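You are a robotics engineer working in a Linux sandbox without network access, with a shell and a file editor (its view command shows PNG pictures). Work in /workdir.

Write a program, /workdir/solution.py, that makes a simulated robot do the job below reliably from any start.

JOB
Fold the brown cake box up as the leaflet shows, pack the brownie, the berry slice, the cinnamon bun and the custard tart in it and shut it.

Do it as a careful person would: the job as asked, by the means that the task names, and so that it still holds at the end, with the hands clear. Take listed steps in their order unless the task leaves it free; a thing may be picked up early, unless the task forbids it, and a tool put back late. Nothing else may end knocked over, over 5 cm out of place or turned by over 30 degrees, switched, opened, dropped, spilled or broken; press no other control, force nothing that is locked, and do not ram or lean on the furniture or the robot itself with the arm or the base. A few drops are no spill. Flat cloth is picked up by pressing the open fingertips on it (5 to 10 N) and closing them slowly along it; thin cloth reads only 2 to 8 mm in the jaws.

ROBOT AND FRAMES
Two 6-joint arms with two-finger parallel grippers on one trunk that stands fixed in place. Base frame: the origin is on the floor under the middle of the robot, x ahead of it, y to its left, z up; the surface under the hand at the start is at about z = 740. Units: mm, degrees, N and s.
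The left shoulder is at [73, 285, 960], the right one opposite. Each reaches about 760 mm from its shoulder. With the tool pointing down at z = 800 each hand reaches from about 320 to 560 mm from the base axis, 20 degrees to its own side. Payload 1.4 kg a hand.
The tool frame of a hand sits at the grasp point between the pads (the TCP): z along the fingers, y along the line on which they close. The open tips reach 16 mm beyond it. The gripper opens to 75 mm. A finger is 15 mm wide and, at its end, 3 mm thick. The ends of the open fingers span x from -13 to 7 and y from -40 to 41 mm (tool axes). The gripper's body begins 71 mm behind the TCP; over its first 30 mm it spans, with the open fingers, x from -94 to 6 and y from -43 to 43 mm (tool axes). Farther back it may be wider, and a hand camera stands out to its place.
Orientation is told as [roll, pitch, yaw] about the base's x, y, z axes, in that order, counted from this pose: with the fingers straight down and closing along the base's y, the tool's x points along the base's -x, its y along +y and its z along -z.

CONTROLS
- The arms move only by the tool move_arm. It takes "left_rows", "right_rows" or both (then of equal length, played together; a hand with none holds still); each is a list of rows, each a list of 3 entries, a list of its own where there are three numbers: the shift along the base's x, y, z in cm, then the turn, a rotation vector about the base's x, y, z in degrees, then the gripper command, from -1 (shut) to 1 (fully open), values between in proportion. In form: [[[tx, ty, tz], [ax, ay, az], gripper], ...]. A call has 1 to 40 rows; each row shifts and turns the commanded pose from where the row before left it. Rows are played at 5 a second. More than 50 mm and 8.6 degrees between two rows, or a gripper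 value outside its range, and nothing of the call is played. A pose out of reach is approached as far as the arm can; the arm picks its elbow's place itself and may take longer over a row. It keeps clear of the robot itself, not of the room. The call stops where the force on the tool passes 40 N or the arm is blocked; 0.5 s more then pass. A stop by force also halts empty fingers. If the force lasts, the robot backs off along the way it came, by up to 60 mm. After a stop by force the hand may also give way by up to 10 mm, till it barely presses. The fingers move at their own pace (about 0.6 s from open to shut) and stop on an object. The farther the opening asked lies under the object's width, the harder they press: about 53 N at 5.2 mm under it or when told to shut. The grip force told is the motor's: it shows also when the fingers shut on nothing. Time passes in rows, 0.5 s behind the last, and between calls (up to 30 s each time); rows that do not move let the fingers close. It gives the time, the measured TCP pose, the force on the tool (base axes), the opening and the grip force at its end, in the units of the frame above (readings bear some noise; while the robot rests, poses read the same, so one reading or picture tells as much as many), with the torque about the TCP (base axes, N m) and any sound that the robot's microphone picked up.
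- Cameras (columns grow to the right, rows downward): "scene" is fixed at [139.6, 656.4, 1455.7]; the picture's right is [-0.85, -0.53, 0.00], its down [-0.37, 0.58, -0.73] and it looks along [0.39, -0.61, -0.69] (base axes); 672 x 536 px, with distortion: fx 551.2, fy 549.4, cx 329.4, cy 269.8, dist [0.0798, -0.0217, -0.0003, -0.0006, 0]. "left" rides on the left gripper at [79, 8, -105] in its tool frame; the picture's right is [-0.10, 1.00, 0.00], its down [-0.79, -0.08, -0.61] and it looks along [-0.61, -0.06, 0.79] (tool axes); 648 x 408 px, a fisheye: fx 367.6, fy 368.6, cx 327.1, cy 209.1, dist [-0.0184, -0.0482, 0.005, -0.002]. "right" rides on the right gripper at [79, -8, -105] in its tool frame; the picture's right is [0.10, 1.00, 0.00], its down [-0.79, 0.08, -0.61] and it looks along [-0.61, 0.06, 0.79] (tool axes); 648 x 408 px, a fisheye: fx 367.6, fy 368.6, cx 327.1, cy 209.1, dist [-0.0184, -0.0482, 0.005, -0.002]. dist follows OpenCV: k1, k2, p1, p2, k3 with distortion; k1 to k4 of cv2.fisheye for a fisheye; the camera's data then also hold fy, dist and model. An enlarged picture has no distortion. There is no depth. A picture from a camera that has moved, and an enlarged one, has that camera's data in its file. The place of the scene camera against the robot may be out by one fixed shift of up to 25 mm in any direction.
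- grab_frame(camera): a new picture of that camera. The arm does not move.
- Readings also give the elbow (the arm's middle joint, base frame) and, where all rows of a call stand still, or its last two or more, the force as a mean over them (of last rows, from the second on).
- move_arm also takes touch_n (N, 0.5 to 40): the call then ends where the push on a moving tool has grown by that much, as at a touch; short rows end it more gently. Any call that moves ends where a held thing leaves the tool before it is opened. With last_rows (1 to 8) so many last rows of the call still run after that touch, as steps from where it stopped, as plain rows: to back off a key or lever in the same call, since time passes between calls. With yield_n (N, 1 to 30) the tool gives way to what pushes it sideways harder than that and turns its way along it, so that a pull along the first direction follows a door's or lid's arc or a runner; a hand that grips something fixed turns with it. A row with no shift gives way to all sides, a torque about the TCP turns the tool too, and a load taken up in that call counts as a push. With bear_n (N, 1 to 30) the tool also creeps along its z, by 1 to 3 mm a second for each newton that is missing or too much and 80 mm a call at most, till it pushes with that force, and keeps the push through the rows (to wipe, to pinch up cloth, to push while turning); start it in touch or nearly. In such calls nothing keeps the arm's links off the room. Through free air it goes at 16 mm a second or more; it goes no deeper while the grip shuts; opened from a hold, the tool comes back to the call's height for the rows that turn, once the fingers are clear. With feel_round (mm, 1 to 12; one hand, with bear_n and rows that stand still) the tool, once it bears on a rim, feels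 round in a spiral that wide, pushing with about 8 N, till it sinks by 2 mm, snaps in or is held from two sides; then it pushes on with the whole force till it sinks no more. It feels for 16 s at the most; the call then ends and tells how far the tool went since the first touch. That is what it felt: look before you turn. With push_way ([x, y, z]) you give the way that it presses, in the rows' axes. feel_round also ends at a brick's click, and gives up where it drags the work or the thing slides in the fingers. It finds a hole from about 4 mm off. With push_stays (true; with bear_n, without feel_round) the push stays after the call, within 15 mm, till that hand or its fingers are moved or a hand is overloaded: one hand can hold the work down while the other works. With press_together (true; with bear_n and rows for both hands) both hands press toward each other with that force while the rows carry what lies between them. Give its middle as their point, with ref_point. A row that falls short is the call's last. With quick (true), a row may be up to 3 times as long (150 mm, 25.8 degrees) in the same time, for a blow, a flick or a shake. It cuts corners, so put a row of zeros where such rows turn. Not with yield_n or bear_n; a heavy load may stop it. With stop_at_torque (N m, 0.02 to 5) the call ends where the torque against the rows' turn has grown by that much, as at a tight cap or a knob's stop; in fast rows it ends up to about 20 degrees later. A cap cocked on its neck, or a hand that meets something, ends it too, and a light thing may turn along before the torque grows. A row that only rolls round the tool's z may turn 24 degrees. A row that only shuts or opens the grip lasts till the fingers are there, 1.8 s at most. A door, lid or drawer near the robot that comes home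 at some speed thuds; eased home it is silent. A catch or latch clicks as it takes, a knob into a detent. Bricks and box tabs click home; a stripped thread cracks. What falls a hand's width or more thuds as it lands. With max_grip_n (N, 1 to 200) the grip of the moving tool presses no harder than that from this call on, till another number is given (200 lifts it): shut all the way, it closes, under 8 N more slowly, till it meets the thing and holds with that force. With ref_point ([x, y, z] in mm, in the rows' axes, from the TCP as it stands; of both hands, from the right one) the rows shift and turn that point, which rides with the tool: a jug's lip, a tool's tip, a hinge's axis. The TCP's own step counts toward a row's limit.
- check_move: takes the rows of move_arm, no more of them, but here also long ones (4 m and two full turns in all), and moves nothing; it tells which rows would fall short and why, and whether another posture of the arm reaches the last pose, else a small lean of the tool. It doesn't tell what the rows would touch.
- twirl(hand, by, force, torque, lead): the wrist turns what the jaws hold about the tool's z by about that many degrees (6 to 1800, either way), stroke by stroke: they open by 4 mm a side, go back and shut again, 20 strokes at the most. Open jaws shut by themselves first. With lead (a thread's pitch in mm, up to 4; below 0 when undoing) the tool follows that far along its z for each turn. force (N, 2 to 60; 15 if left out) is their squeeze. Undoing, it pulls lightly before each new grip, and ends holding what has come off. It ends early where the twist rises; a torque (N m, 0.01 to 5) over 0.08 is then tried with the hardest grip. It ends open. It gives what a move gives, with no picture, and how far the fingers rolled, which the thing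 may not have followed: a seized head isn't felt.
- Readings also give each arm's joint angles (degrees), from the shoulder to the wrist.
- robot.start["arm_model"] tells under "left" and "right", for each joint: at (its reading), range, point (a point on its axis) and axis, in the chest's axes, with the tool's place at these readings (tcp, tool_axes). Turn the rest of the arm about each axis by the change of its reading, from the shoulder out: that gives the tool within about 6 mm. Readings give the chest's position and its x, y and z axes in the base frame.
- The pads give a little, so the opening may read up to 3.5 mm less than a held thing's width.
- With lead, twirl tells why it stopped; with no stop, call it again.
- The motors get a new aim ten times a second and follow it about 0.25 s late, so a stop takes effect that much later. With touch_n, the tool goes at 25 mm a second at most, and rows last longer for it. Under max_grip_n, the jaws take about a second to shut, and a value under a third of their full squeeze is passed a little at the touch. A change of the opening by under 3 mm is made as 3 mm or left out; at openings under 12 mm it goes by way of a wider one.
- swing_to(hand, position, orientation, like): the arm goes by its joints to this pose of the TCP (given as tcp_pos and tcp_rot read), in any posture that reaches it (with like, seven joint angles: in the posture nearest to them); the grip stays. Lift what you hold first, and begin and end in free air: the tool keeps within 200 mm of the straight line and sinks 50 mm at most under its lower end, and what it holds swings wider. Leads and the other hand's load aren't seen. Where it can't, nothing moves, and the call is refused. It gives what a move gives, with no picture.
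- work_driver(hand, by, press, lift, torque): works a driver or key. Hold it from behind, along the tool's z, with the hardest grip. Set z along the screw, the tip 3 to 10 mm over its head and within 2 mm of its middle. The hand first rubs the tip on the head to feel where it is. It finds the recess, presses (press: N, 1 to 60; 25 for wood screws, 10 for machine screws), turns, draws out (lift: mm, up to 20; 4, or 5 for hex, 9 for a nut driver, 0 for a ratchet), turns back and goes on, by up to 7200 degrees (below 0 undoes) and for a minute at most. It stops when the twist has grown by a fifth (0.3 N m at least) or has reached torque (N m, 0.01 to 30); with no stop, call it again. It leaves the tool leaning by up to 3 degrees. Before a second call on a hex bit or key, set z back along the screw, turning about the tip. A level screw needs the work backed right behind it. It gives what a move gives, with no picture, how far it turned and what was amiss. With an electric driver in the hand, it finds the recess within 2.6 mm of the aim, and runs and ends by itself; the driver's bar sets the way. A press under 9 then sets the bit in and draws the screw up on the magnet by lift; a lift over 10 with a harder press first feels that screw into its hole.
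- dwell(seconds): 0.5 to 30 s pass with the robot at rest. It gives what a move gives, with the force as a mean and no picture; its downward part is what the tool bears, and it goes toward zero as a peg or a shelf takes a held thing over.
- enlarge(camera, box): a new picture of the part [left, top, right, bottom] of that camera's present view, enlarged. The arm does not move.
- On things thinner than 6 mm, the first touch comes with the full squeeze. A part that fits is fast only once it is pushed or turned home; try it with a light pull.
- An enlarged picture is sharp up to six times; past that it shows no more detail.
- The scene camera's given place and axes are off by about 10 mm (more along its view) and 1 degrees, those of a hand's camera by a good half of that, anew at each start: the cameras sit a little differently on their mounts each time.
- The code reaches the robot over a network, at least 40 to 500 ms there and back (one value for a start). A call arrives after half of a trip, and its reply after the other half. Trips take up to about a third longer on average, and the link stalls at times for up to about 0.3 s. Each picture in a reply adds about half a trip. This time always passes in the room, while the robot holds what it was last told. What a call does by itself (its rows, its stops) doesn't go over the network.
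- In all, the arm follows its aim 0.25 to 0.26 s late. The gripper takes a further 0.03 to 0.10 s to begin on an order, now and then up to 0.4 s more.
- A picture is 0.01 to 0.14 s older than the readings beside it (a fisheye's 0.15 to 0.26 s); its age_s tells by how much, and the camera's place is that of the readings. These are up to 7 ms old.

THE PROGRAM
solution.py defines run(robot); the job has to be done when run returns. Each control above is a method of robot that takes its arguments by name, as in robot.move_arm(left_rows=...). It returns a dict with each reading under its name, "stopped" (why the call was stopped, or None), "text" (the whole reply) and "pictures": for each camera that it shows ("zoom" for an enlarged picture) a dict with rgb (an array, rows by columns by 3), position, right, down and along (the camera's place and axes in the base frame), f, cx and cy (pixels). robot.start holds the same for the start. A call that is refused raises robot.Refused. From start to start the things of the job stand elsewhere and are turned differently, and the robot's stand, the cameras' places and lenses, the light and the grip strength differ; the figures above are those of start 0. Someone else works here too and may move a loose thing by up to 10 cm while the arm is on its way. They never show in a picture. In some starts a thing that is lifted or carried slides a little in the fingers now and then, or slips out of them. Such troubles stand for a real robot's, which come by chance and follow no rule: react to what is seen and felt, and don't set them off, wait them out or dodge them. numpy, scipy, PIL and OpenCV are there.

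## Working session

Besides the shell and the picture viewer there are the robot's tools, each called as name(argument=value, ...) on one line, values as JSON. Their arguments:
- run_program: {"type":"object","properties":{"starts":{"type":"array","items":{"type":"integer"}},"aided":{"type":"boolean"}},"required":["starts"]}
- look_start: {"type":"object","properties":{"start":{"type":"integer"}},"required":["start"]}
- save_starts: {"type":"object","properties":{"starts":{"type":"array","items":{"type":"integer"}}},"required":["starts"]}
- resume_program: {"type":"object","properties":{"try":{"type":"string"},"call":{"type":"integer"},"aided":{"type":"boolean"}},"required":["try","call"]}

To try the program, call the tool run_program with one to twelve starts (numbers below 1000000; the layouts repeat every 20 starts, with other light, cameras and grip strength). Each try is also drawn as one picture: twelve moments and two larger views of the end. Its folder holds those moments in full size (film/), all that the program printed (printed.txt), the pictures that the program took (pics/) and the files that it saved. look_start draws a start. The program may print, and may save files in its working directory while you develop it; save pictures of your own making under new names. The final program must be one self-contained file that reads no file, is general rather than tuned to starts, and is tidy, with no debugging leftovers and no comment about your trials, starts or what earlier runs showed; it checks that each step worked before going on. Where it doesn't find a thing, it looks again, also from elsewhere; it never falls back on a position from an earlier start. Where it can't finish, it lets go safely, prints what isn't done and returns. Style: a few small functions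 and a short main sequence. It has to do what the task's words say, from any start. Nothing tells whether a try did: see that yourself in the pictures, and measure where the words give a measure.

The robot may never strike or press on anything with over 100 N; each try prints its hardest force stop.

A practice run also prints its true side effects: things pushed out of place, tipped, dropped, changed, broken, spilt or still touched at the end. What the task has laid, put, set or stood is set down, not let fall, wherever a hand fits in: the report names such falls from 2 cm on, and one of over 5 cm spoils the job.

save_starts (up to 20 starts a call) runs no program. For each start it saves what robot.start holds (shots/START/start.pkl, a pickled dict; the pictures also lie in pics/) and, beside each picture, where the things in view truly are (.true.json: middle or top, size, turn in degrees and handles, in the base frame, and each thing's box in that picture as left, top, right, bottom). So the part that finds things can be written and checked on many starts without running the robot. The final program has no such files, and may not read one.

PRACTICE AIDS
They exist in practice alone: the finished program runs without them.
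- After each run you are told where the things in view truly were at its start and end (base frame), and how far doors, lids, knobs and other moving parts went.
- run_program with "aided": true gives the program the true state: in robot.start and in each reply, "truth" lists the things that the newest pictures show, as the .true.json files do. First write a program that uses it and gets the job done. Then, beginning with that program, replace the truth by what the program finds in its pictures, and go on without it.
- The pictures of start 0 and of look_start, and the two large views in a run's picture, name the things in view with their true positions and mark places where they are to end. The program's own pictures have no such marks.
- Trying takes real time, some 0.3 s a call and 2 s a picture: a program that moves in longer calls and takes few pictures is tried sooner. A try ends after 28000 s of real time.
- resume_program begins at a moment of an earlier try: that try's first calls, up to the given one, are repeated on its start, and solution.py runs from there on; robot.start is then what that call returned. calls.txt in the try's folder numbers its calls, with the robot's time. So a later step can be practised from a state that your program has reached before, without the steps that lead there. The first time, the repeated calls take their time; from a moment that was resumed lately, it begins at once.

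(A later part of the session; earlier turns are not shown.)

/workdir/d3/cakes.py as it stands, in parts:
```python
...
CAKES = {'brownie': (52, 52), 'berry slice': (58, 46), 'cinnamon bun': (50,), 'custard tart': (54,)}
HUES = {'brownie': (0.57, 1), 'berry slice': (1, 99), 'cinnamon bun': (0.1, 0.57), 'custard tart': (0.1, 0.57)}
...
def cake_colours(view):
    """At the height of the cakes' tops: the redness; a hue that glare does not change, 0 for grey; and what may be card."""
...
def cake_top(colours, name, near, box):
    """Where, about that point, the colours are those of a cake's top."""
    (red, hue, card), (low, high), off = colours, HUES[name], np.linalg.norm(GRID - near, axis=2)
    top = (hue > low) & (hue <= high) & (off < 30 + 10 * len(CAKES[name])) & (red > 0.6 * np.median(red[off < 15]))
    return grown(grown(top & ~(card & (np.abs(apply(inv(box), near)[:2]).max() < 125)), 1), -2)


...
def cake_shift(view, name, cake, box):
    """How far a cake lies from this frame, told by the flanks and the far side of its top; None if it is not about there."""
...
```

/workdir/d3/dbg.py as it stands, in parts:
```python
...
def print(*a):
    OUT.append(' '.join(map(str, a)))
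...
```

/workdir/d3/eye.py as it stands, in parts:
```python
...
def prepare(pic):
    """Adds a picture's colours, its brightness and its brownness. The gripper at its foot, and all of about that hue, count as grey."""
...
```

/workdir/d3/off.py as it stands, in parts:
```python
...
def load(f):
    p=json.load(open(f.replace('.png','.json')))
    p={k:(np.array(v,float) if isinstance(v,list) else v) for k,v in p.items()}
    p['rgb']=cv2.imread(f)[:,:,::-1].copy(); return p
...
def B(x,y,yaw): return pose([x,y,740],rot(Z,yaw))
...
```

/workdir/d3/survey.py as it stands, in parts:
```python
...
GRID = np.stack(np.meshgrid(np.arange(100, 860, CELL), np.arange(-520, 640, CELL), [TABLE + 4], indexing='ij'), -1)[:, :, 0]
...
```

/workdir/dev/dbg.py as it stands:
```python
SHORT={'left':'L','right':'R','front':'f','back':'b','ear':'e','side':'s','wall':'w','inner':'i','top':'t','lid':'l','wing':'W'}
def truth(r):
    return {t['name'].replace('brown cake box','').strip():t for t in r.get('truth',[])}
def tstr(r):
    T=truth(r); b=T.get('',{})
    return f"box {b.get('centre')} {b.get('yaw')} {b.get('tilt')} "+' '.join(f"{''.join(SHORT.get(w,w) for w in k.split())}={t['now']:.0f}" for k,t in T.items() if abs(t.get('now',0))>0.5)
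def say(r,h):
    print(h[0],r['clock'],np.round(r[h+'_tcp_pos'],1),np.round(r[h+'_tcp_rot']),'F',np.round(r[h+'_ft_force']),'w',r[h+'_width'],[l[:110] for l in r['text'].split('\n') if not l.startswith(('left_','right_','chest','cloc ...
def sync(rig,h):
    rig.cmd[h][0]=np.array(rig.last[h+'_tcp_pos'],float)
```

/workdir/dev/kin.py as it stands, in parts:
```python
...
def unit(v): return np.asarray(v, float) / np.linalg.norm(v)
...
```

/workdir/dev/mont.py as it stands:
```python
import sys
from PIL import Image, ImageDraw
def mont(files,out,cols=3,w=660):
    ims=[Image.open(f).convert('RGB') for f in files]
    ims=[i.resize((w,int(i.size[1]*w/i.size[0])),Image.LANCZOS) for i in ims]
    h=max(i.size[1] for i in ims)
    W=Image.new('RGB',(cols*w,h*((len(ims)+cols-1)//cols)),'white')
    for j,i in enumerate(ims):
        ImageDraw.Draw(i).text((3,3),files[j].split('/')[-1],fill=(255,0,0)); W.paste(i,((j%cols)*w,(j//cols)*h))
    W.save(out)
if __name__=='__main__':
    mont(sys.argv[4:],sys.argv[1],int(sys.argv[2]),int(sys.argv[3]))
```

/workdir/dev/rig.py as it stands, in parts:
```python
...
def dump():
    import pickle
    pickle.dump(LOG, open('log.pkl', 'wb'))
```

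```bash
cd /workdir && cat d3/close.py d3/lid.py d3/main.py d3/e2.py; cat d3/all.sh d3/final.sh d3/tr.sh
```

```text
# ---------------------------------------------------------------- shutting the box

SHUT_BACK = [[(150, 70, 0, -55, 1), (100, 10, 0, -55, 1)], [(40, 8, 0, -55, 1), (0, 40, 0, -55, 1)],
             [(85, 30, 75, -63, 1), (0, 39, 75, -63, 1), (-2, 41, 75, -26, 1), (3, 41, 75, -12, 1)]]
SHUT_FRONT = [[(45, 95, 0, -30), (25, 32, 0, -50)], [(3, 30, 0, -50), (45, 130, 0, -25), (-25, 72, 0, -35), (-30, 110, 0, -10), (-30, 56, 0, -10)]]


def shut_tracks(rig, hand):
    return stances(rig, hand, *(('back', (0,), (20, 35, 5, -10), SHUT_BACK) if hand == 'left' else ('front', (0,), (20, 35, 5), SHUT_FRONT)))


def shut_plan(rig, box=None):
    return roomiest_pair(*(choices(rig, hand, shut_tracks(rig, hand), families(('back', 'front')), box) for hand in SIDE))


def come_to(rig, hand, crease, key):
    follow(rig, hand, approach(rig, hand, shut_tracks(rig, hand), key)[0], step=20)
    rig.busy.add(hand)
    return Stance(rig, hand, rig.belief.box(), crease, *key)


def lower_lid(rig, left, right):
    """The left hand pushes the back wall up against the right fingertips: first shut, and then open, to tip the lid over the box."""
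    start = rig.belief.angles()['back'] - 4
    right.go(right.stop(3, 30, 0, -50, force=(-2, 0)))
    arc = [left.stop(*behind(a, r), 0, -55, 1, push * np.subtract(behind(a, 0, -1), (0, 1.5)))
           for a, r, push in ((start, 65, 0), (start, 46, 0), (max(start, 40), 44, 2), (60, 42, 3), (76, 41, 4), (98, 40, 6))]
    left.go(*arc, *arc[-2:1:-1], left.stop(85, 30, 0, -55, 1), step=7)
    TRACE[:] = ['   ']; trace(rig, left, right)  # DEBUG
    left.go(left.stop(*SHUT_BACK[2][0]), wait=3)
    rig.belief.expect_all({'back': (87, 3), 'lid': (72, 8), 'tuck': (rig.belief.angles()['tuck'], 3)})
    left.go(*[left.stop(x, z, 75, -63, 1, (-push, 0)) for x, z, push in ((45, 34, 0), (20, 39, 3), (-2, 39, 6))], step=6)
    trace(rig, left, right)  # DEBUG
    left.go(left.stop(-2, 40, 75, -26, 1, (-6, 0)), step=8, turn=3)
    trace(rig, left, right)  # DEBUG
    left.go(left.stop(3, 41, 75, -26, 1), step=4)
    trace(rig, left, right); print(*TRACE)  # DEBUG
    right.go(right.stop(30, 30, 0, -50), right.stop(60, 70, 0, -40), right.stop(45, 130, 0, -25), step=15)
    if not rig.look('right', shifted=6):
        raise Trouble('the right hand does not see the box')
    compare(rig.belief)  # DEBUG


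def tuck_in(rig, left, right, deeper):
    """The right fingertips bend the tuck back, the left hand lowers it behind the front wall, and the right one presses the lid home."""
    TRACE[:] = ['   ']  # DEBUG
    slope = 180 - rig.belief.angles()['back'] - rig.belief.angles()['lid']
    clear = max(slope, 17)
    high = 29 + 3 * clear
    left.go(left.stop(3, 41, 75, slope - clear - 26, 1), step=4, turn=2)
    right.go(right.stop(30, high + 12, 0, -35), right.stop(0, high + 8, 0, -35), step=10)
    for x, z, push, lower in ((-15, high + 6, 3, clear), (-25, high + 3, 5, clear), (-24, 68, 5, 11), (-20, 63, 4, 7), (10, 64, 0, 7), (20, 80, 0, 2)):
        rig.play({'right': [right.stop(x - deeper * (push > 3), z, 0, -35, force=(-push, 0))],
                  'left': [left.stop(3, 41, 75, slope - lower - 26, 1, (-push, 0))]}, step=5, turn=2)
        trace(rig, left, right)  # DEBUG
    left.go(left.stop(25, 70, 75, -25, 1), left.stop(60, 120, 75, -25, 1), step=10)
    right.go(right.stop(15, 110, 0, -20), right.stop(-30, 110, 0, -10), right.stop(-30, 90, 0, -10), step=12)
    for _ in range(2):
        rig.play({'right': [(rig.command['right'], 0)]}, wait=15, bear_n=10, push_way=[0, 0, -1])
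        rig.command['right'] = rig.reading('right')
        trace(rig, left, right)  # DEBUG
    print(*TRACE)  # DEBUG
    right.go(right.stop(-25, right.tip()[1] + 12, 0, -10), right.stop(-10, 130, 0, -10), step=5)


def shut_lid(rig, attempt):
    if shut_plan(rig)[0] < 10:
        shift_box(rig, (390, 130, 5), lambda box: shut_plan(rig, box)[0])
    keys = needs_room(shut_plan(rig))
    right, left = come_to(rig, 'right', 'front', keys[1]), come_to(rig, 'left', 'back', keys[0])
    likely = {'back': (48, 9), 'lid': (52, 9), 'tuck': (62, 6)}
    try:
        lower_lid(rig, left, right)
        tuck_in(rig, *(Stance(rig, s.hand, rig.belief.box(), s.crease, 0, s.c, s.lean) for s in (left, right)), (0, 5, 9)[attempt % 3])
        likely = {'back': (75, 14), 'lid': (78, 14), 'tuck': (72, 5)}
    finally:
        rig.busy.clear()
        rig.belief.expect_all(likely)


def is_shut(rig):
    return past(rig, 'back', 80)() and past(rig, 'lid', 175 - rig.belief.angles()['back'])()


def shut_box(rig):
    rig.food = [block([-95, -95, 0], [95, 95, 10], rig.slate)]
    until(rig, 'shut the lid', lambda _: is_shut(rig), partial(shut_lid, rig), 6)


# ---------------------------------------------------------------- the lid

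LIFT_LID = [[(305, 80, 0, -35), (300, 9, 0, -35)], [(252, 9, 0, -35)],
            [(x, z, 0, -35) for x, z in ((236, 18), (222, 65), (191, 110), (150, 146), (108, 167), (65, 176), (15, 176), (-18, 171))],
            [(40, 175, 0, -35), (130, 170, 0, -35), (220, 130, 0, -40)]]
LIFT_BACK = [[(265, 75, 0, -50), (200, 25, 0, -55)], [(36, 24, 0, -50)],
             [(*behind(a, 38), 0, tilt) for a, tilt in ((45, -50), (60, -45), (75, -38), (90, -32), (113, -30))], [(60, 50, 0, -35), (120, 110, 0, -35)]]


def grip_tracks(box, angles):
    """Takes the front wall from above."""
    for lean, u, c in product((30, 40), (0, -30), (-1, 1)):
        T = box @ tool_pose([u, -88, 22], rot(Y, -lean) @ -Z, c * X)
        yield (lean, u, c), [[(back(T, 75), 36), (T, 36)]]


def bear_down(rig):
    """The hand that holds the front wall presses the middle of the floor on the table."""
    T = rig.belief.box() @ rig.grasp
    at = apply(inv(rig.grasp), [0, -15, 0])
    rig.go('right', above(T, (rig.tool('right') - T)[2, 3]), force=-10 * Z, at=at, step=8)
    press(rig, 'right', T, -17 * Z, at)


def take_box(rig, usual, work):
    """The right hand takes the box by its front wall and slides it to a place with room by work(box)."""
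    if 'right' not in rig.busy:
        rig.grip_key = choose(rig, 'right', grip_tracks)
        follow(rig, 'right', approach(rig, 'right', grip_tracks, rig.grip_key)[0], step=20)
        pinch(rig, 'right')
        rig.busy.add('right')
    park(rig, 'left')
    rig.grasp = slide(rig, 'right', best_place(rig, usual, lambda box: min(work(box), 2 * holding(rig, box)[0] - 10), 13))


def holding(rig, box):
    """(room, key, balls) of the right arm as it holds the box at this place."""
    return first_best(choices(rig, 'right', lambda *state: [(rig.grip_key, dict(grip_tracks(*state))[rig.grip_key])], PANELS, box), 0)


def hold_box(rig, steps, usual):
    """Holds the box down at a place where the left hand has room for these steps."""
    if 'right' not in rig.busy or work_room(rig, steps, None) < 8:
        take_box(rig, usual, partial(work_room, rig, steps))
        bear_down(rig)


def shift_box(rig, usual, work):
    take_box(rig, usual, work)
    withdraw(rig, 'right')


def work_room(rig, steps, box):
    arm = holding(rig, box)[2]
    return -np.inf if arm is None else min(roomiest(choices(rig, 'left', tracks, family('back'), box), arm)[0] for tracks in steps)


def lift(rig, crease, parts, attempt):
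    """The right hand tips the lid off the table; the left fingertips go under it and sweep it up."""
    belief, tracks = rig.belief, stances(rig, 'left', 'back', (0, -30), (20, 35, 5, -10), parts)
    hold_box(rig, [tracks], (390, 130, 5))
    come, under, sweep, leave = approach(rig, 'left', tracks, choose(rig, 'left', tracks, family('back')))
    rig.grasp = inv(belief.box()) @ rig.tool('right')
    follow(rig, 'left', come, step=20)
    follow(rig, 'right', [(belief.box() @ hinge([0, -93, 0], X, a) @ rig.grasp, 0) for a in (0, 6, 12)], -4 * Z, turn=3)
    follow(rig, 'left', under, step=12)
    follow(rig, 'right', [(belief.box() @ rig.grasp, 0)], -8 * Z, turn=3)
    bear_down(rig)
    belief.expect(crease, 35 if crease == 'lid' else 20, 15)
    belief.loosen('lid' if crease == 'back' else 'back', 6)
    follow(rig, 'left', sweep, step=12)
    print('  lifted %.0f %.0f' % (tang('back'), tang('lid')))  # DEBUG
    follow(rig, 'left', leave, step=20)


def fold_wing(rig, name, attempt):
    roll, fork = partial(roll_tracks, name, (135,)), partial(fork_tracks, name)
    flat = rig.belief.angles()[name] < (42, 61)[attempt % 2]
    hold_box(rig, [roll, fork] if flat else [fork], (430, 170, 0) if name[1] < 0 else (375, 140, 30))
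    roll_flap(rig, name, roll, rest=67) if flat else squeeze_flap(rig, name)


def tuck_tracks(box, angles):
    """Pinches the tuck, and lowers the lid as it turns the tuck about its crease."""
    for low, lean, c in product((38, 28), (40, 20), (-1, 1)):
        def at(a, f):
            lowered = {'back': angles['back'] * (1 - f) + 3 * f, 'lid': angles['lid'] * (1 - f) + low * f, 'tuck': a}
            return box @ folded({**angles, **lowered})['tuck'] @ tool_pose([0, 329, 1.5], rot(Z, lean) @ -Y, c * X)

        now = angles['tuck'] + 15
        yield (low, lean, c), ([(back(at(now, 0), 70), 70), (at(now, 0), 70)], [(at(a, f), 0) for a, f in zip(np.linspace(now, 118, 10), np.linspace(0, 1, 10))],
                               [(at(a, f), 0) for a, f in zip(np.linspace(118, 62, 7), np.linspace(1, 0.2, 7))], [(at(62, 0.2), 40), (back(at(62, 0.2), 70), 40)])


def fold_tuck(rig, attempt):
    hold_box(rig, [tuck_tracks], (400, 170, 0))
    roll_flap(rig, 'tuck', tuck_tracks, rest=60)


def raise_lid(rig):
    until(rig, 'raise the lid', past(rig, 'lid', 35), partial(lift, rig, 'lid', LIFT_LID))
    until(rig, 'raise the back wall', past(rig, 'back', 17), partial(lift, rig, 'back', LIFT_BACK))


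def fold_lid_flaps(rig):
    for name in ('wing', -1), ('wing', 1):
        until(rig, 'fold a wing in', past(rig, name, 87), partial(fold_wing, rig, name), 7)
    until(rig, 'fold the tuck in', past(rig, 'tuck', 50), partial(fold_tuck, rig))


# ---------------------------------------------------------------- the job

STEPS = {'find the box and the cakes': survey, 'fold the side walls up': raise_sides, 'fold the ears in': fold_ears,
         'fold the front wall up and roll the inner wall over': raise_front, 'raise the back wall and the lid': raise_lid,
         'fold the wings and the tuck in': fold_lid_flaps, 'pack the cakes': pack_cakes, 'shut the lid': shut_box}


def run(robot):
    rig, to_do = Rig(robot), dict(STEPS)
    try:
        for task, step in STEPS.items():
            step(rig)
            del to_do[task]
        print('The box is folded, packed and shut.')
    except (Trouble, robot.Refused) as trouble:
        print(f'Stopped: {trouble}. Not done: {"; ".join(to_do)}.')
        let_go(rig)
    for hand in SIDE:
        with suppress(Trouble, robot.Refused):
            park(rig, hand)


def trial(rig):
    if stage(rig, 'a'):
        survey(rig)
        raise_sides(rig)
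    if stage(rig, 'b'):
        fold_ears(rig)
    if stage(rig, 'c'):
        raise_front(rig)
    if stage(rig, 'd'):
        raise_lid(rig)
    if stage(rig, 'e'):
        fold_lid_flaps(rig)
    if stage(rig, 'f'):
        pack_cakes(rig)
    if stage(rig, 'g'):
        shut_box(rig)
    stage(rig, 'h')
#!/bin/bash
# all.sh [mark.pkl]
cd /workdir; F="carry.py sides.py flaps.py front.py lid.py $(cd d3; ls cakes.py close.py 2>/dev/null) e2.py"
if [ -n "$1" ]; then d3/mk.sh -r $1 $F; else d3/mk.sh $F; fi; python3 -m pyflakes solution.py 2>/dev/null | grep -v "redefinition\|RESUME"
#!/bin/bash
cd /workdir/d3
( cat head.txt; for m in geo arm blank eye belief rig core survey carry sides flaps front lid cakes close main; do cat $m.py; done ) | grep -v '# DEBUG$' | python3 -c "
import sys,re; print(re.sub(r'\n{4,}','\n\n\n',sys.stdin.read()).rstrip())" > /workdir/solution.py
cd /workdir; python3 d3/lint.py; wc solution.py
#!/bin/bash
# tr.sh RUN from-pattern
sed -n "/$2/,\$p" /workdir/runs/$1/trace.txt | cut -c1-${3:-130} | tr '\n' '~' | sed 's/~    */ → /g' | tr '~' '\n'
```

```bash
cd /workdir && ls runs/091_start134/c*.jpg | tail -15; d3/tr.sh 091_start134 "stage f\|== f\|mark f" | head -70
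```

```text
runs/091_start134/c662.jpg
runs/091_start134/c665.jpg
runs/091_start134/c668.jpg
runs/091_start134/c672.jpg
runs/091_start134/c675.jpg
runs/091_start134/c678.jpg
runs/091_start134/c681.jpg
runs/091_start134/c684.jpg
runs/091_start134/c687.jpg
runs/091_start134/c691.jpg
runs/091_start134/c694.jpg
runs/091_start134/c697.jpg
runs/091_start134/c700.jpg
runs/091_start134/c703.jpg
runs/091_start134/c706.jpg
== mark f call 441 988s T[393 182 741 0.0 rim=85 back=28 inner=96 wing-=98 lid=46 wing+=97 tuck=60]
  place room 11 [390.  80. -25.]
  room 14 (25, 180, 0)
  cinnamon bun off [-2. -1.] (25, 180, 0)
  grip [ 433. -366.   19.] w47.4/3 F [-3. -0. -2.] T[393 108 741 -26.0 back=13 lid=44]
  put [-34.  39.  14.] w47.7/4 F [ 0. -2. -5.] T[393 108 741 -26.0 ]
  room 29 (25, 0, 0)
  brownie off [ 17.6 -19.9] (25, 0, 0)
Another try to pack a cake: the brownie is not where it was.
  room 12 (30, 0, 0)
  brownie off [-1.3  0.7] (30, 0, 0)
  grip [ 392. -299.   19.] w45.1/3 F [-0. -0. -1.] T[393 108 741 -26.0 ]
  put [36. 40. 15.] w45.1/4 F [ 0.  3. -2.] T[393 108 741 -26.0 ]
  room 9 (44, 150, 0)
  custard tart off None (44, 150, 0)
Another try to pack a cake: the custard tart is not where it was.
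  room 13 (40, 270, 0)
  berry slice off [-0.9  1.9] (40, 270, 0)
  grip [ 419. -232.   21.] w51.2/3 F [ 1. -0. -0.] T[393 108 741 -26.0 ]
  put [-35. -26.  15.] w51.2/3 F [ 1.  2. -4.] T[393 108 741 -26.0 ]
  room 8 (44, 300, 0)
  custard tart off None (44, 300, 0)
Another try to pack a cake: the custard tart is not where it was.
  room 8 (44, 330, 0)
  custard tart off None (44, 330, 0)
Another try to pack a cake: the custard tart is not where it was.
  room 8 (44, 210, 0)
  custard tart off None (44, 210, 0)
Another try to pack a cake: the custard tart is not where it was.
  room 8 (44, 240, 0)
  custard tart off None (44, 240, 0)
Another try to pack a cake: the custard tart is not where it was.
  room 8 (44, 210, 0)
  custard tart off None (44, 210, 0)
Another try to pack a cake: the custard tart is not where it was.
  room 8 (44, 300, 0)
  custard tart off None (44, 300, 0)
Another try to pack a cake: the custard tart is not where it was.
  room 7 (44, 330, 0)
  custard tart off None (44, 330, 0)
Another try to pack a cake: the custard tart is not where it was.
  room 7 (44, 210, 0)
  custard tart off None (44, 210, 0)
Another try to pack a cake: the custard tart is not where it was.
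  room 7 (44, 300, 0)
  custard tart off None (44, 300, 0)
Another try to pack a cake: the custard tart is not where it was.
CRASH Trouble('could not pack the cakes') [('pack_cakes', 1781)] T[393 108 741 -26.0 ]
```

```bash
cd /workdir && cat d3/dbg.py; cat tmp/q2.py tmp/q4.py tmp/p1.py tmp/lays.py d3/off.py
```

```text
import pickle
np.set_printoptions(precision=1, suppress=True, linewidth=200)
LOG = []
import builtins
OUT = []
def print(*a):
    OUT.append(' '.join(map(str, a)))
TRUE = {}
NAMES = {'front wall': 'front', 'wall top': 'rim', 'inner wall': 'inner', 'back wall': 'back', 'lid': 'lid', 'lid flap': 'tuck'}
for _n, _s in (('left', -1), ('right', 1)):
    NAMES.update({_n + ' side': ('side', _s), _n + ' front ear': ('ear', _s, -1), _n + ' back ear': ('ear', _s, 1), _n + ' lid wing': ('wing', _s)})
def short(k): return k if isinstance(k, str) else k[0] + ''.join('-+'[s > 0] for s in k[1:])
def take(r):
    for t in r.get('truth') or []:
        n = t['name'].replace('brown cake box', '').strip()
        TRUE[NAMES.get(n, n or 'box')] = t
def tang(k): return TRUE.get(k, {}).get('now', np.nan)
def tstr(r=None):
    if r: take(r)
    b = TRUE.get('box', {})
    return 'T[%s %s%s %s]' % (' '.join('%.0f' % v for v in b.get('centre', [])), b.get('yaw'), ' tilt%s' % b['tilt'] if b.get('tilt') else '', changed('T', {k: t['now'] for k, t in TRUE.items() if 'now' in t}))
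SEEN = {}
def changed(kind, d):
    out = [(k, a) for k, a in d.items() if abs(a - SEEN.get((kind, k), 0)) > 2]
    SEEN.update({(kind, k): a for k, a in out})
    return ' '.join('%s=%.0f' % (short(k), a) for k, a in out)
def bstr(b, m=None):
    x = (b.mean if m is None else m)[b.at['box']]
    return 'B[%.0f %.0f %.1f %.1f %s]' % (*x[:3], x[5], changed('B', b.angles(m)))
def compare(b):
    out = [(k, a) for k, a in b.angles().items() if abs(a - SEEN.get(('C', k), 0)) > 3 or abs(a - tang(k)) > 4]
    SEEN.update({('C', k): a for k, a in out})
    x, t = b.mean[b.at['box']], TRUE.get('box', {})
    off = np.r_[x[:2], x[5]] - [*t.get('centre', [0, 0])[:2], t.get('yaw', 0)]
    print('    ', *['%s=%.0f/%.0f' % (short(k), a, tang(k)) for k, a in out], *['?' + short(k) for k in b.unsure()], '' if np.abs(off * [1, 1, 4]).max() < 18 else 'OFF %s' % off.round())
def note(rig, ways):
    take(rig.last)
    odd = [re.sub(r' \(the readings.*|; the commanded pose is now the measured one|, approached as far as the arm can| on the tool passed its limit| \((left|right) hand\)', '', l)[:130] for l in rig.last['text'].split('\n') if not l.startswith(('left_', 'right_', 'chest', 'clock', 'stops so')) and 'joints allow' not in l and 'left the tool' not in l]
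    if odd: print('  ! %.0f' % rig.last['clock'], odd)
    LOG.append({'r': {k: v for k, v in rig.last.items() if k != 'pictures'}, 'cmd': dict(rig.command)})
def noted(rig, name, pic, camera, belief, span):
    mean, (matched, sought) = belief.mean, belief.score
    take(rig.last)
    im = pic['rgb'].copy()
    i, uv, n, outline = visible_edges(pic, rig.belief.places(mean, camera))
    for p, o in zip(uv, outline): cv2.circle(im, tuple((p * 8).astype(int).tolist()), 8, (0, 255, 255) if o else (255, 0, 0), -1, cv2.LINE_AA, 3)
    k = len(LOG); cv2.imwrite('v%03d_%s.jpg' % (k, name), im[:, :, ::-1])
    LOG.append({'r': {k: v for k, v in rig.last.items() if k != 'pictures'}, 'pic': {k: v for k, v in pic.items() if k not in ('grey', 'brown', 'clear', 'colour')}, 'cam': name, 'mean': mean, 'prior': (rig.belief.mean.copy(), rig.belief.cov.copy()), 'clear': np.packbits(pic['clear']), 'span': span, 'score': belief.score, 'mount': dict(rig.mount), 'told': rig.told, 'true': dict(TRUE)})
    if VERBOSE or sought > 40 and matched < 0.5 * sought and rig.slate is not None: print('  v%03d %s %d/%d' % (k, name, matched, sought), bstr(rig.belief, mean), tstr())
def noted_cakes(views, labels, cakes):
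    k = len(LOG); pic, cam = views[-1]
    LOG.append({'r': LOG[-1]['r'], 'cakes': cakes, 'cmd': None, 'views': [({a: v for a, v in p.items() if a not in ('grey', 'brown', 'clear', 'colour')}, np.packbits(p['clear']), c) for p, c in views], 'true': dict(TRUE)})
    im = pic['rgb'].copy()
    for name, C in cakes.items():
        s = CAKES[name]
        P = np.array([[a * s[0] / 2, b * s[1] / 2, 22] for a, b in ((1, 1), (1, -1), (-1, -1), (-1, 1))]) if len(s) > 1 else np.array([[27 * np.cos(a), 27 * np.sin(a), 22] for a in np.arange(0, 6.3, 0.3)])
        cv2.polylines(im, [(project(pic, apply(inv(cam) @ C, P)) * 8).astype(np.int32)], True, (0, 255, 255), 1, cv2.LINE_AA, 3)
    cv2.imwrite('c%03d.jpg' % k, im[:, :, ::-1])
def trace(rig, l, r):
    TRACE.append('| L%d,%d %d R%d,%d %d: %.0f/%.0f/%.0f%s' % (*l.tip(1), l.push()[0], *r.tip(), r.push()[0], tang('back'), tang('lid'), tang('tuck'), ' TILT%s' % TRUE['box']['tilt'] if TRUE['box'].get('tilt') else ''))
def snap(rig, *names):
    rig.robot.grab_frame(camera='left'); rig.robot.grab_frame(camera='scene'); rig.robot.enlarge(camera='scene', box=[190, 30, 390, 190]); fine(*names); tell(rig, 'left')
def in_box():
    b = TRUE['box']; T = inv(pose(b['centre'], rot(Z, b['yaw'])))
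    print('    true:', *['%s %s %.0f%s' % (n[:3], apply(T, TRUE[n]['centre']).round().astype(int), TRUE[n]['yaw'] - b['yaw'], ' TILT%s' % TRUE[n]['tilt'] if TRUE[n].get('tilt') else '') for n in CAKES if n in TRUE])
VERBOSE = False
SAID = [None]
def said(*a):
    if a[1:] != SAID[0]: print(*a)
    SAID[0] = a[1:]
def tell(rig, hand, what=''):
    r = rig.last
    print('  ' + what, apply(inv(rig.belief.box()) @ rig.tool(hand), TIP).round(), 'w%.1f/%.0f' % (r[hand + '_width'], r[hand + '_gripper_force']), 'F', (rig.push(hand) @ rig.belief.box()[:3, :3]).round(), tstr())
def fine(*names): print('     ', ' '.join('%s=%.1f' % (short(k), tang(k)) for k in names))
def tips(rig, h):
    T = inv(rig.belief.box()) @ rig.tool(h); w = rig.width(h)
    return np.round(apply(T, [[0, -w / 2, 16], [0, w / 2, 16]]), 1)
def say(rig, h, what=''):
    r = rig.last
    print(what, '%.0fs' % r['clock'], h[0], *tips(rig, h), 'w%.1f/%.0fN' % (r[h + '_width'], r[h + '_gripper_force']), 'F', np.round(-np.array(r[h + '_ft_force']) @ rig.belief.box()[:3, :3]), tstr())
class Counted:
    def __init__(s, robot, n): s.r, s.n, s.start, s.Refused = robot, n, robot.start, robot.Refused
    def __getattr__(s, k):
        def f(**kw):
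            out = getattr(s.r, k)(**kw); s.n += 1; take(out); return out
        return f
def mark(rig, name):
    d = {k: v for k, v in rig.__dict__.items() if k not in ('robot', 'belief', 'last', 'view')}
    pickle.dump({'rig': d, 'belief': rig.belief.__dict__, 'last': {k: v for k, v in rig.last.items() if k != 'pictures'}, 'n': rig.robot.n, 'name': name, 'true': TRUE}, open('mark_%s.pkl' % name, 'wb'))
    print('== mark', name, 'call', rig.robot.n, '%.0fs' % rig.last['clock'], tstr())
STAGE = [None]
def stage(rig, name):
    """True if this stage is to be run."""
    if STAGE[0] in (None, name):
        STAGE[0] = None; mark(rig, name); return True
    return False
def run(robot):
    take(robot.start)
    if 'RESUME' in globals():
        import base64, zlib
        d = pickle.loads(zlib.decompress(base64.b64decode(RESUME)))
        rig = Rig.__new__(Rig); rig.clicks = 0; rig.last_key = rig.failed_key = None; rig.mount_fit = dict.fromkeys(SIDE, 1); rig.__dict__.update(d['rig']); f = rig.__dict__.pop('furniture', None); rig.__dict__.update(dict(food=f[:1], leaflet=f[1:], cakes={}) if f else {}); rig.belief = Belief(); rig.belief.__dict__.update(d['belief'])
        rig.last, rig.robot, STAGE[0] = d['last'], Counted(robot, d['n']), d['name']; TRUE.update(d['true'])
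    else: rig = Rig(Counted(robot, 0))
    try: trial(rig)
    except Exception as e:
        import traceback; print('CRASH', repr(e), [(f.name, f.lineno) for f in traceback.extract_tb(e.__traceback__)][2:], tstr())
    finally:
        pickle.dump(LOG, open('log.pkl', 'wb')); open('trace.txt', 'w').write('\n'.join(OUT) + '\n')
        builtins.print(*[' '.join(l.split()[2:6:3]) for l in OUT if l.startswith('==')], '|', sum(l.startswith('Another') for l in OUT), 'retries', *[l[:200] for l in OUT if l.startswith('CRASH')])
import pickle,sys,numpy as np
L=pickle.load(open('/workdir/runs/%s/log.pkl'%sys.argv[1],'rb')); h=sys.argv[4] if len(sys.argv)>4 else 'left'
for k,e in enumerate(L):
    r=e['r']
    if float(sys.argv[2])<r['clock']<float(sys.argv[3]) and e.get('cmd'): print(k,r['clock'],np.round(r[h+'_tcp_pos']).astype(int),e['cmd'][h][:3,3].round().astype(int),np.round(r[h+'_ft_force']).astype(int),r[h+'_width'],(r['stopped'] or '')[:150])
import pickle,sys,numpy as np
L=pickle.load(open('/workdir/runs/%s/log.pkl'%sys.argv[1],'rb')); h='right'; name=sys.argv[4]
for k,e in enumerate(L):
    r=e['r']
    if float(sys.argv[2])<r['clock']<float(sys.argv[3]) and e.get('cmd'):
        t=[(t['centre'],t['yaw'],t.get('tilt')) for t in r.get('truth') or [] if t['name']==name]
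        print(k,r['clock'],np.round(r[h+'_tcp_pos']).astype(int),np.round(r[h+'_ft_force']).astype(int),r[h+'_width'],r[h+'_gripper_force'],*t,(r['stopped'] or '')[:100])
import os,sys
os.environ['MODS']='geo arm blank eye belief rig core survey carry sides flaps front lid cakes close'
exec(open('d3/off.py').read()); exec(open('tmp/lays.py').read())
def marked(run,m):
    d=pickle.load(open(f'runs/{run}/mark_{m}.pkl','rb')); rig=Fake(); rig.__dict__.update(d['rig']); rig.belief.__dict__.update(d['belief']); rig.busy=set(); return rig
if __name__=='__main__' and len(sys.argv)==1:
  for run in ('090_start91','090_start111'):
    rig=marked(run,'f'); rig.belief.mean[rig.belief.at['box']]=[404,83,740,0,0,-17]; rig.food=[]
    print(rig.belief.mean[rig.belief.at['right']])
    cake=pose([234,-215,FOOT],rot(Z,132+90))
    arm=balls('left',PARK['left'],0); tr=partial(pack_tracks,'berry slice',cake,SLOTS[3])
    got={k:l for l,k,w in choices(rig,'right',tr)}
    for k,t in tr(rig.belief.box(),rig.belief.angles()):
        if k in got: print(k,round(got[k]),why(rig,'right',t,rig.belief.box(),rig.belief.angles(),(),arm))
LEAF={0:(42,64,182,96),1:(40,72,175,57),2:(50,64,186,19),3:(70,80,212,80),4:(11,111,153,91),5:(33,46,170,47),6:(63,89,208,96),7:(46,47,182,71),8:(58,26,197,25),9:(60,67,202,68),10:(82,60,218,42),11:(75,75,207,70),12:(26,49,166,32),13:(30,37,168,24),14:(87,66,225,54),15:(35,51,180,66),16:(65,63,208,93),17:(22,48,162,71),18:(35,67,178,97),19:(54,52,195,38)}
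SLATE={0:(428,-240,-63),1:(512,-220,28),2:(638,-179,-12),3:(439,-311,-51),4:(459,-143,-6),5:(523,-130,-37),6:(413,-87,69),7:(489,-270,1),8:(527,-206,-10),9:(377,-296,-62),10:(563,-266,-25),11:(298,-213,135),12:(462,-183,83),13:(573,-135,176),14:(670,-370,20),15:(554,-164,0),16:(354,-290,11),17:(491,-104,-5),18:(512,-209,20),19:(632,-164,8)}
EDGE=[191,224,280,125,152,287,170,227,275,200,230,140,250,290,200,235,190,227,190,290]
def layout(i,angles=None,place=(395,190,0)):
    rig=Fake(); rig.table_edge=EDGE[i]; rig.slate=B(*SLATE[i]); rig.food=[block([-88,-98,0],[88,98,9],rig.slate),block([-76,-86,0],[76,86,35],rig.slate)]
    c0,r0,c1,r1=LEAF[i]; P=np.linspace([860-3*(r0+10),640-3*(c0+30),744],[860-3*(r1+10),640-3*(c1+30),744],60)
    rig.leaflet.append(leaflet_in(P)); rig.belief.mean[rig.belief.at['box']]=[*place[:2],740,0,0,place[2]]
    for k,v in (angles or {}).items(): rig.belief.mean[rig.belief.at[k]]=v
    return rig
import json,pickle,os,sys,time
_d='/workdir/d3'
for _f in os.environ.get('MODS','geo').split(): exec(open(f'{_d}/{_f}.py').read())
np.set_printoptions(precision=2,suppress=True,linewidth=170)
def load(f):
    p=json.load(open(f.replace('.png','.json')))
    p={k:(np.array(v,float) if isinstance(v,list) else v) for k,v in p.items()}
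    p['rgb']=cv2.imread(f)[:,:,::-1].copy(); return p
def save(f,rgb): cv2.imwrite(f,np.ascontiguousarray(rgb[:,:,::-1]))
def start(i):
    s=pickle.load(open(f'/workdir/shots/{i}/start.pkl','rb')); th={}
    for c in('scene','left','right'):
        for x in json.load(open(f'/workdir/shots/{i}/pics/000_{c}.true.json'))['things']: th[x['name'].replace('brown cake box','').strip()]=x
    return s,th
def sheet(ims,cols,f,scale=1):
    ims=[cv2.resize(i,None,fx=scale,fy=scale,interpolation=cv2.INTER_AREA) if scale!=1 else i for i in ims]
    h=max(i.shape[0] for i in ims);w=max(i.shape[1] for i in ims)
    W=np.full((h*((len(ims)+cols-1)//cols),w*cols,3),255,np.uint8)
    for k,i in enumerate(ims): W[k//cols*h:k//cols*h+i.shape[0],k%cols*w:k%cols*w+i.shape[1]]=i if i.ndim==3 else i[...,None]
    save(f,W)
def dots(im,uv,col=(0,255,255),r=1):
    for p in uv:
        if np.all(np.abs(p)<5000): cv2.circle(im,tuple((p*8).astype(int).tolist()),int(r*8),col,-1,cv2.LINE_AA,3)
    return im
def tool_of(r,h): return pose(r[h+'_tcp_pos'],Rotation.from_euler('xyz',r[h+'_tcp_rot'],degrees=True).as_matrix()@DOWN)
class Fake:
    failed_key=None
    def __init__(s): s.leaflet,s.food,s.cakes,s.table_edge,s.busy,s.belief,s.slate=[],[],{},0,set(),Belief(),None
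    def width(s,h): return 0
def B(x,y,yaw): return pose([x,y,740],rot(Z,yaw))
def angs(**k):
    a={n:0 for n in CREASES}
    for n in CREASES:
        for key,v in k.items():
            if key in (n, n[0]): a[n]=v
    return a
def why(rig,hand,track,box,A,moving,arm):
    worst={}
    for i,part in enumerate(track):
        for j,(T,w) in enumerate(part):
            q=ik(hand,T)
            if np.isnan(q[0]): worst['reach']=(-99,i,j); continue
            b=balls(hand,q,w); palm=b[:-11][b[:-11,3]>12]; m=np.minimum(q-LOW,HIGH-q)
            d={'j%d'%(k+1):3*m[k] for k in range(6)}
            d.update(elbow=2*(q[2]-30),body=clearance(b[:-3],BODY+rig.leaflet+rig.food),card=3*clearance(b,cards(box,A,moving if i else ())),arm=gap(b,arm)-35,own=gap(palm,b[-3:]),table=(palm[:,2]-palm[:,3]).min()-TABLE+10)
            for k,v in d.items():
                if v<worst.get(k,(30,))[0]: worst[k]=(v,i,j)
    return ' '.join('%s %.0f@%d.%d'%(k,*v) for k,v in sorted(worst.items(),key=lambda x:x[1][0])[:3])

def said(*a): pass
```

```bash
cd /workdir && python3 dev/mont.py tmp/m.png 2 640 runs/091_start134/c697.jpg runs/091_start134/c700.jpg runs/091_start134/c703.jpg runs/091_start134/c706.jpg
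```

```text
(no output)
```

View /workdir/tmp/m.png

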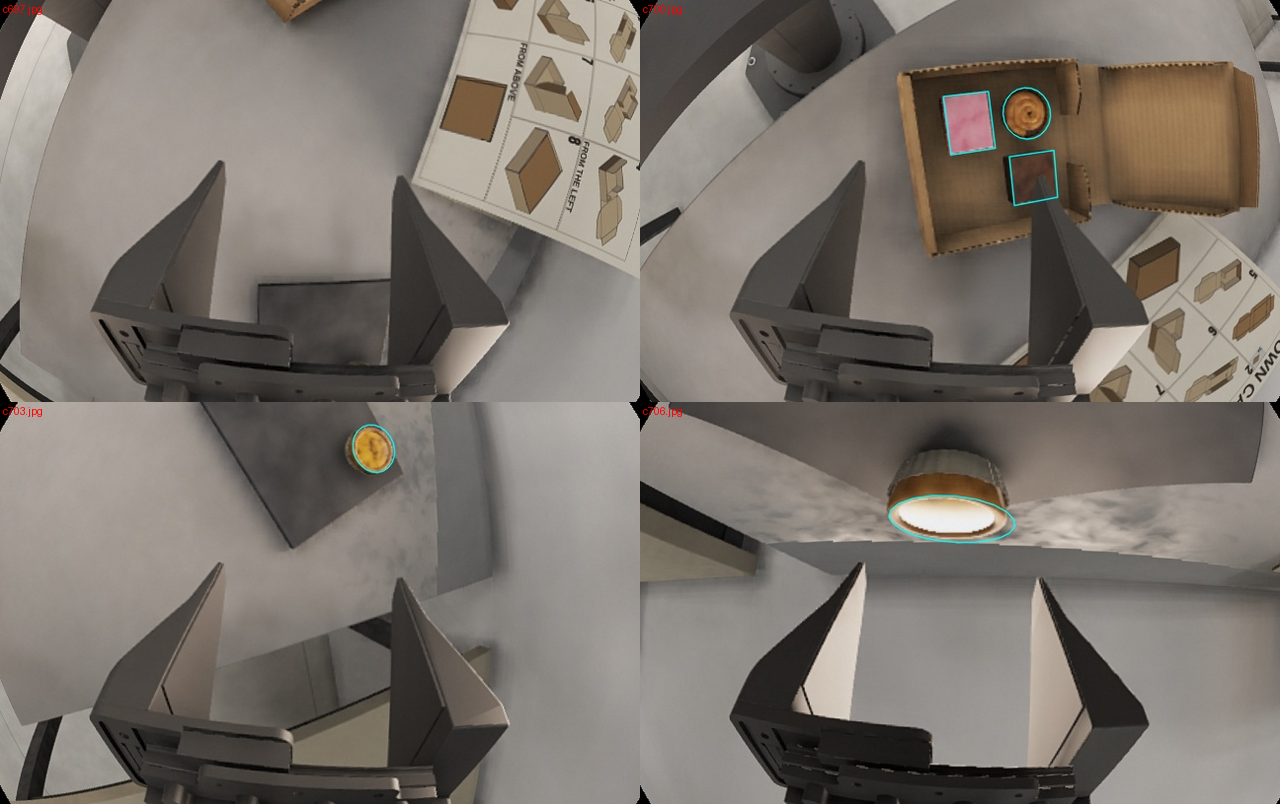

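```bash
cd /workdir && cat d3/eye.py | sed -n 1,92p; ls tmp/*.py | tail -40
```

```text
# ---------------------------------------------------------------- seeing

BROWN, GRAIN = 0.22, 0.3
FINGER = [np.array([[6, 22.3, -46], [6.3, 17.8, -36], [5.3, 7.75, -9], [6.4, 2.8, 14]]), np.array([[6.5, 2, 15.3], [6.5, 0.8, 15.3]]),
          np.array([[4.5, 0, 16], [-5, 0, 16], [-18, 0.1, 2], [-37.3, 1.3, -20]])]


def prepare(pic):
    """Adds a picture's colours, its brightness and its brownness. The gripper at its foot, and all of about that hue, count as grey."""
    rgb = cv2.GaussianBlur(pic['rgb'].astype(np.float32), (0, 0), 0.8)
    hues = (rgb + 1) / (rgb.mean(2, keepdims=True) + 1)
    plain = (np.abs(hues - np.median(hues[-25:, 220:440], axis=(0, 1))).max(2) < 0.07) & (rgb.max(2) < 245) & (rgb.min(2) > 15)
    rgb = np.where(rgb < 250, np.minimum(rgb / np.median(hues[plain][::9], axis=0), 255), rgb)
    pic['colour'], pic['grey'], pic['brown'] = rgb, rgb.mean(2), rgb[..., 0] - rgb[..., 2]
    return pic


def finger_outline(width):
    parts = [along(line, step) for line, step in zip(FINGER, (3, 0.3, 2.5))]
    P, ways = np.vstack([p[0] for p in parts]) + [0, width / 2, 0], np.vstack([p[1] for p in parts])
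    return np.vstack([P, P * [1, -1, 1]]), np.vstack([-ways, ways * [1, -1, 1]])


def solve(residuals, x, information, rounds=2, soft=1.0):
    """Robust Gauss-Newton steps on residuals(x), with x expected near zero; gives x and its information."""
    for _ in range(rounds):
        r = residuals(x)
        J = np.column_stack([(residuals(x + d) - r) * 100 for d in np.eye(len(x)) / 100])
        step = np.zeros(len(x))
        for _ in range(6):
            w = 1 / (1 + ((r + J @ step) / soft)**2)
            H = J.T * w @ J * GRAIN / soft**2 + information
            step = -np.linalg.solve(H, J.T @ (w * r) * GRAIN / soft**2 + information @ x)
        x = x + step
    return x, H


def camera_in_hand(pic, mount, width):
    """The share of the fingers' outline that a picture shows, and from that where the camera truly sits in the tool's frame."""
    P, ways = finger_outline(width)

    def seen(x):
        T = inv(mount @ twist(x))
        return image_normals(pic, apply(T, P), ways @ T[:3, :3].T)

    n = seen(np.zeros(6))[1]
    shifts = np.stack(np.meshgrid(*[np.arange(-21, 22, 1.5)] * 3), -1).reshape(-1, 3)
    uv, light = project(pic, apply(inv(mount), P[::2]) - shifts[:, None]), np.log(cv2.GaussianBlur(pic['grey'], (0, 0), 1.5) + 10)
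    contrast = np.clip(sample(light, uv + 3 * n[::2]) - sample(light, uv - 3 * n[::2]), -0.5, 0.5).sum(1)
    x = np.r_[shifts[contrast.argmax()], 0, 0, 0]
    for reach in (6, 4, 3):
        (uv, n), s = seen(x), np.arange(-reach - 1, reach + 2.0)
        profile = sample(pic['grey'], uv[:, None] + s[:, None] * n[:, None])
        offset, height = best_step(profile[:, 2:] - profile[:, :-2], s[1:-1])
        goal, good = uv + offset[:, None] * n, height > 8
        x, _ = solve(lambda x: ((seen(x)[0] - goal) * n).sum(1)[good], x, np.diag(1 / np.array([8, 8, 8, 0.4, 0.4, 0.4])**2), soft=reach / 10)
    return np.mean(good & (np.abs(((seen(x)[0] - goal) * n).sum(1)) < 1)), mount @ twist(x)


def hide_robot(pic, mount, width, body):
    """Marks what the camera's own gripper and the rest of the robot, balls in the camera's axes, leave clear of a picture."""
    covered = np.ones(pic['grey'].shape, np.uint8)
    cv2.circle(covered, (round(pic['cx']), round(pic['cy'])), round(0.94 * pic['f']), 0, -1)
    for *middle, radius in body:
        if middle[2] > radius:
            cv2.circle(covered, project(pic, np.array(middle)).astype(int).tolist(), int(pic['f'] * radius / np.linalg.norm(middle)), 1, -1)
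    finger = np.vstack([FINGER[0], FINGER[2], [[-80, 0, -68], [7, 0, -72], [7, 25, -72], [7, 25, -58]]]) + [0, width / 2, 0]
    palm = np.array([[x, y, z] for x, z in ((9, -66), (9, -100), (-90, -70)) for y in np.linspace(-45, 45, 7)])
    for part in (finger, finger * [1, -1, 1], palm):
        cv2.fillConvexPoly(covered, cv2.convexHull(project(pic, apply(inv(mount), part)).astype(np.int32)), 1)
    pic['clear'] = ~grown(covered, 3)


def find_edges(pic, places, reach, skip):
    """Looks across each of the box's expected edges for the real one: index, pixel found, normal; and those sought."""
    i, uv, n, outline = visible_edges(pic, places)
    use = (outline | (reach <= 7)) & ~owned_by(skip)[i]
    i, uv, n, outline = i[use], uv[use], n[use], outline[use]
    if not len(i):
        return i, uv, n, i
    s = np.arange(-reach - 3, reach + 4.0)
    at = uv[:, None] + s[:, None] * n[:, None]
    grey, brown = (sum(sample(pic[k], at + d * n[:, None, ::-1] * [1, -1]) for d in (-1.5, 0, 1.5)) / 3 for k in ('grey', 'brown'))
    tint, before, after = brown / (grey + 10), slice(0, -6), slice(6, None)
    drop = (brown[:, 2:-4] - brown[:, 4:-2]) * (tint[:, before] > BROWN) * (tint[:, after] < BROWN) * (grey[:, after] > 0.5 * grey[:, before])
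    change = np.abs(grey[:, 2:-4] - grey[:, 4:-2]) * (tint[:, before] > BROWN) * (tint[:, after] > BROWN)
    offset, height = best_step(np.where(outline[:, None], drop, change), s[3:-3])
    goal = uv + offset[:, None] * n
    good = (height > 5) & (sample(pic['clear'].astype(np.float32), goal)[:] > 0.9)
    return i[good], goal[good], n[good], i
tmp/m3.py
tmp/maps.py
tmp/o1.py
tmp/o2.py
tmp/o3.py
tmp/o4.py
tmp/o5.py
tmp/o6.py
tmp/o7.py
tmp/o8.py
tmp/ortho.py
tmp/p1.py
tmp/p10.py
tmp/p2.py
tmp/p3.py
tmp/p4.py
tmp/p5.py
tmp/p6.py
tmp/p7.py
tmp/p8.py
tmp/p9.py
tmp/q.py
tmp/q1.py
tmp/q2.py
tmp/q3.py
tmp/q4.py
tmp/r1.py
tmp/r2.py
tmp/rp.py
tmp/s1.py
tmp/sh1.py
tmp/t.py
tmp/t1.py
tmp/t2.py
tmp/t3.py
tmp/t4.py
tmp/t5.py
tmp/tr.py
tmp/tr1.py
tmp/w1.py
```

```bash
cd /workdir && cat > tmp/cs1.py <<'EOF'
import glob,sys
exec(open('tmp/p1.py').read().split("if __name__")[0])
def last_looks(pat):
    for f in sorted(glob.glob(f'runs/{pat}/log.pkl')):
        L=pickle.load(open(f,'rb'))
        for k,e in enumerate(L):
            if 'cakes' in e and len(e['cakes'])==1 and 'pic' not in L[k-1]:
                p,c,cam=e['views'][0]; p=prepare(dict(p)); p['clear']=np.unpackbits(c)[:p['grey'].size].reshape(p['grey'].shape).astype(bool)
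                b=e['true']['box']; yield f.split('/')[1],k,(p,cam),*list(e['cakes'].items())[0],B(*b['centre'][:2],b['yaw']),e['true']
if __name__=='__main__':
    pickle.dump(list(last_looks('09[01]_*')),open('tmp/lastlooks.pkl','wb'))
EOF
python3 tmp/cs1.py; cat > tmp/cs2.py <<'EOF'
exec(open('tmp/p1.py').read().split("if __name__")[0])
D=pickle.load(open('tmp/lastlooks.pkl','rb'))
def shift2(view,name,cake,box):
    size, away = np.array(CAKES[name]) / 2 - 3, unit((cake - view[1])[:3, 3] * [1, 1, 0])
    P = GRID[:33, :33] - GRID[16, 16]
    out = np.linalg.norm(P, axis=2) - size if len(size) == 1 else (np.abs(P @ cake[:3, :2]) - size).max(2)
    face, rim = out < 0, (out > 0) & (out < 10) & (P @ away > -10)
    red,hue,card=cake_colours(view); glare=hue==1.4
    hue=np.where(glare,min(1.4,np.mean(HUES[name])),hue); 
    top=cake_top((np.where(glare,np.minimum(red,1.2),red),hue,card), name, cake[:3, 3], box)
    score = cv2.filter2D(top.astype(float), -1, face / face.sum() - rim / rim.sum())
    near=np.linalg.norm(GRID-cake[:3,3],axis=2)<24
    return score.max(),(GRID[score > score.max() - 0.05].mean(0) - cake[:3, 3])[:2],glare[near].mean()
for run,k,view,name,cake,box,true in D:
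    a=cake_shift(view,name,cake,box); s,b,g=shift2(view,name,cake,box)
    steep=unit(view[1][:3,3]-cake[:3,3]-22*Z)[2]
    if a is None or np.abs(a[:2]-b).max()>1 or steep<0.55: print(run[4:],k,name[:5],'steep %.2f glare %.2f'%(steep,g),None if a is None else a[:2].round(),'%.2f'%s,b.round())
print(len(D))
EOF
python3 tmp/cs2.py; grep -n "def top_view" -A14 d3/*.py
```

```text
start110 660 cinna steep 0.61 glare 0.00 None 0.00 [-42. 237.]
start66 504 brown steep 0.62 glare 0.00 None 0.02 [128. 172.]
start78 605 brown steep 0.61 glare 0.00 None 0.00 [-126.  265.]
start122 522 brown steep 0.41 glare 0.00 None 0.29 [-7. -5.]
start122 532 brown steep 0.48 glare 0.00 [ 6. -5.] 0.94 [ 6. -5.]
start122 551 cinna steep 0.35 glare 0.00 [5. 3.] 0.81 [5. 3.]
start124 544 berry steep 0.67 glare 0.00 None 0.00 [-42. 166.]
start128 495 cinna steep 0.61 glare 0.00 None 0.00 [  4. 284.]
start128 526 berry steep 0.54 glare 0.00 [5. 3.] 0.90 [5. 3.]
start134 510 custa steep 0.36 glare 0.29 None 0.57 [ 0. -4.]
start134 529 berry steep 0.41 glare 0.53 [-2.  2.] 0.93 [-2.  2.]
start134 563 custa steep 0.36 glare 0.00 None 0.03 [-231.  440.]
start134 582 custa steep 0.36 glare 0.19 None 0.30 [2. 2.]
start134 601 custa steep 0.35 glare 0.00 None 0.03 [-229.  441.]
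start134 611 custa steep 0.36 glare 0.00 None 0.11 [-12.  10.]
start134 630 custa steep 0.36 glare 0.43 None 0.64 [ 2. -3.]
start134 649 custa steep 0.36 glare 0.18 None 0.22 [ 9. -7.]
start134 668 custa steep 0.35 glare 0.24 None 0.63 [-1.  3.]
start134 687 custa steep 0.35 glare 0.00 None 0.03 [-229.  441.]
start134 706 custa steep 0.36 glare 0.00 None 0.02 [-231.  440.]
start139 534 berry steep 0.51 glare 0.00 [-10.   1.] 0.39 [-10.   1.]
start139 557 brown steep 0.50 glare 0.03 [-0.  0.] 0.59 [2. 0.]
97
d3/survey.py:9:def top_view(views, grid):
d3/survey.py-10-    """The colours at a grid of points, each from the nearest camera that shows it, as shares of the table's colour; else NaN."""
d3/survey.py-11-    colours, nearest = np.full(grid.shape, np.nan), np.full(grid.shape[:2], np.inf)
d3/survey.py-12-    for pic, camera in views:
d3/survey.py-13-        P = apply(inv(camera), grid)
d3/survey.py-14-        far, uv = np.linalg.norm(P, axis=2), project(pic, P)
d3/survey.py-15-        seen = (sample(np.pad(pic['clear'], 1).astype(np.float32), uv + 1) > 0.99) & (P[..., 2] > 0.6 * far)
d3/survey.py-16-        rgb = sample(pic['colour'], uv) + 5
d3/survey.py-17-        plain = rgb[seen & (np.ptp(rgb, axis=2) < 0.2 * rgb.mean(2)) & (far < 1.3 * far[seen].min(initial=999) + 20)]
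d3/survey.py-18-        if len(plain) > 200:
d3/survey.py-19-            use = seen & (far < nearest)
d3/survey.py-20-            colours[use], nearest[use] = rgb[use] / np.median(plain[plain[:, 1] >= np.percentile(plain[:, 1], 35)], axis=0), far[use]
d3/survey.py-21-    return colours
d3/survey.py-22-
d3/survey.py-23-
```

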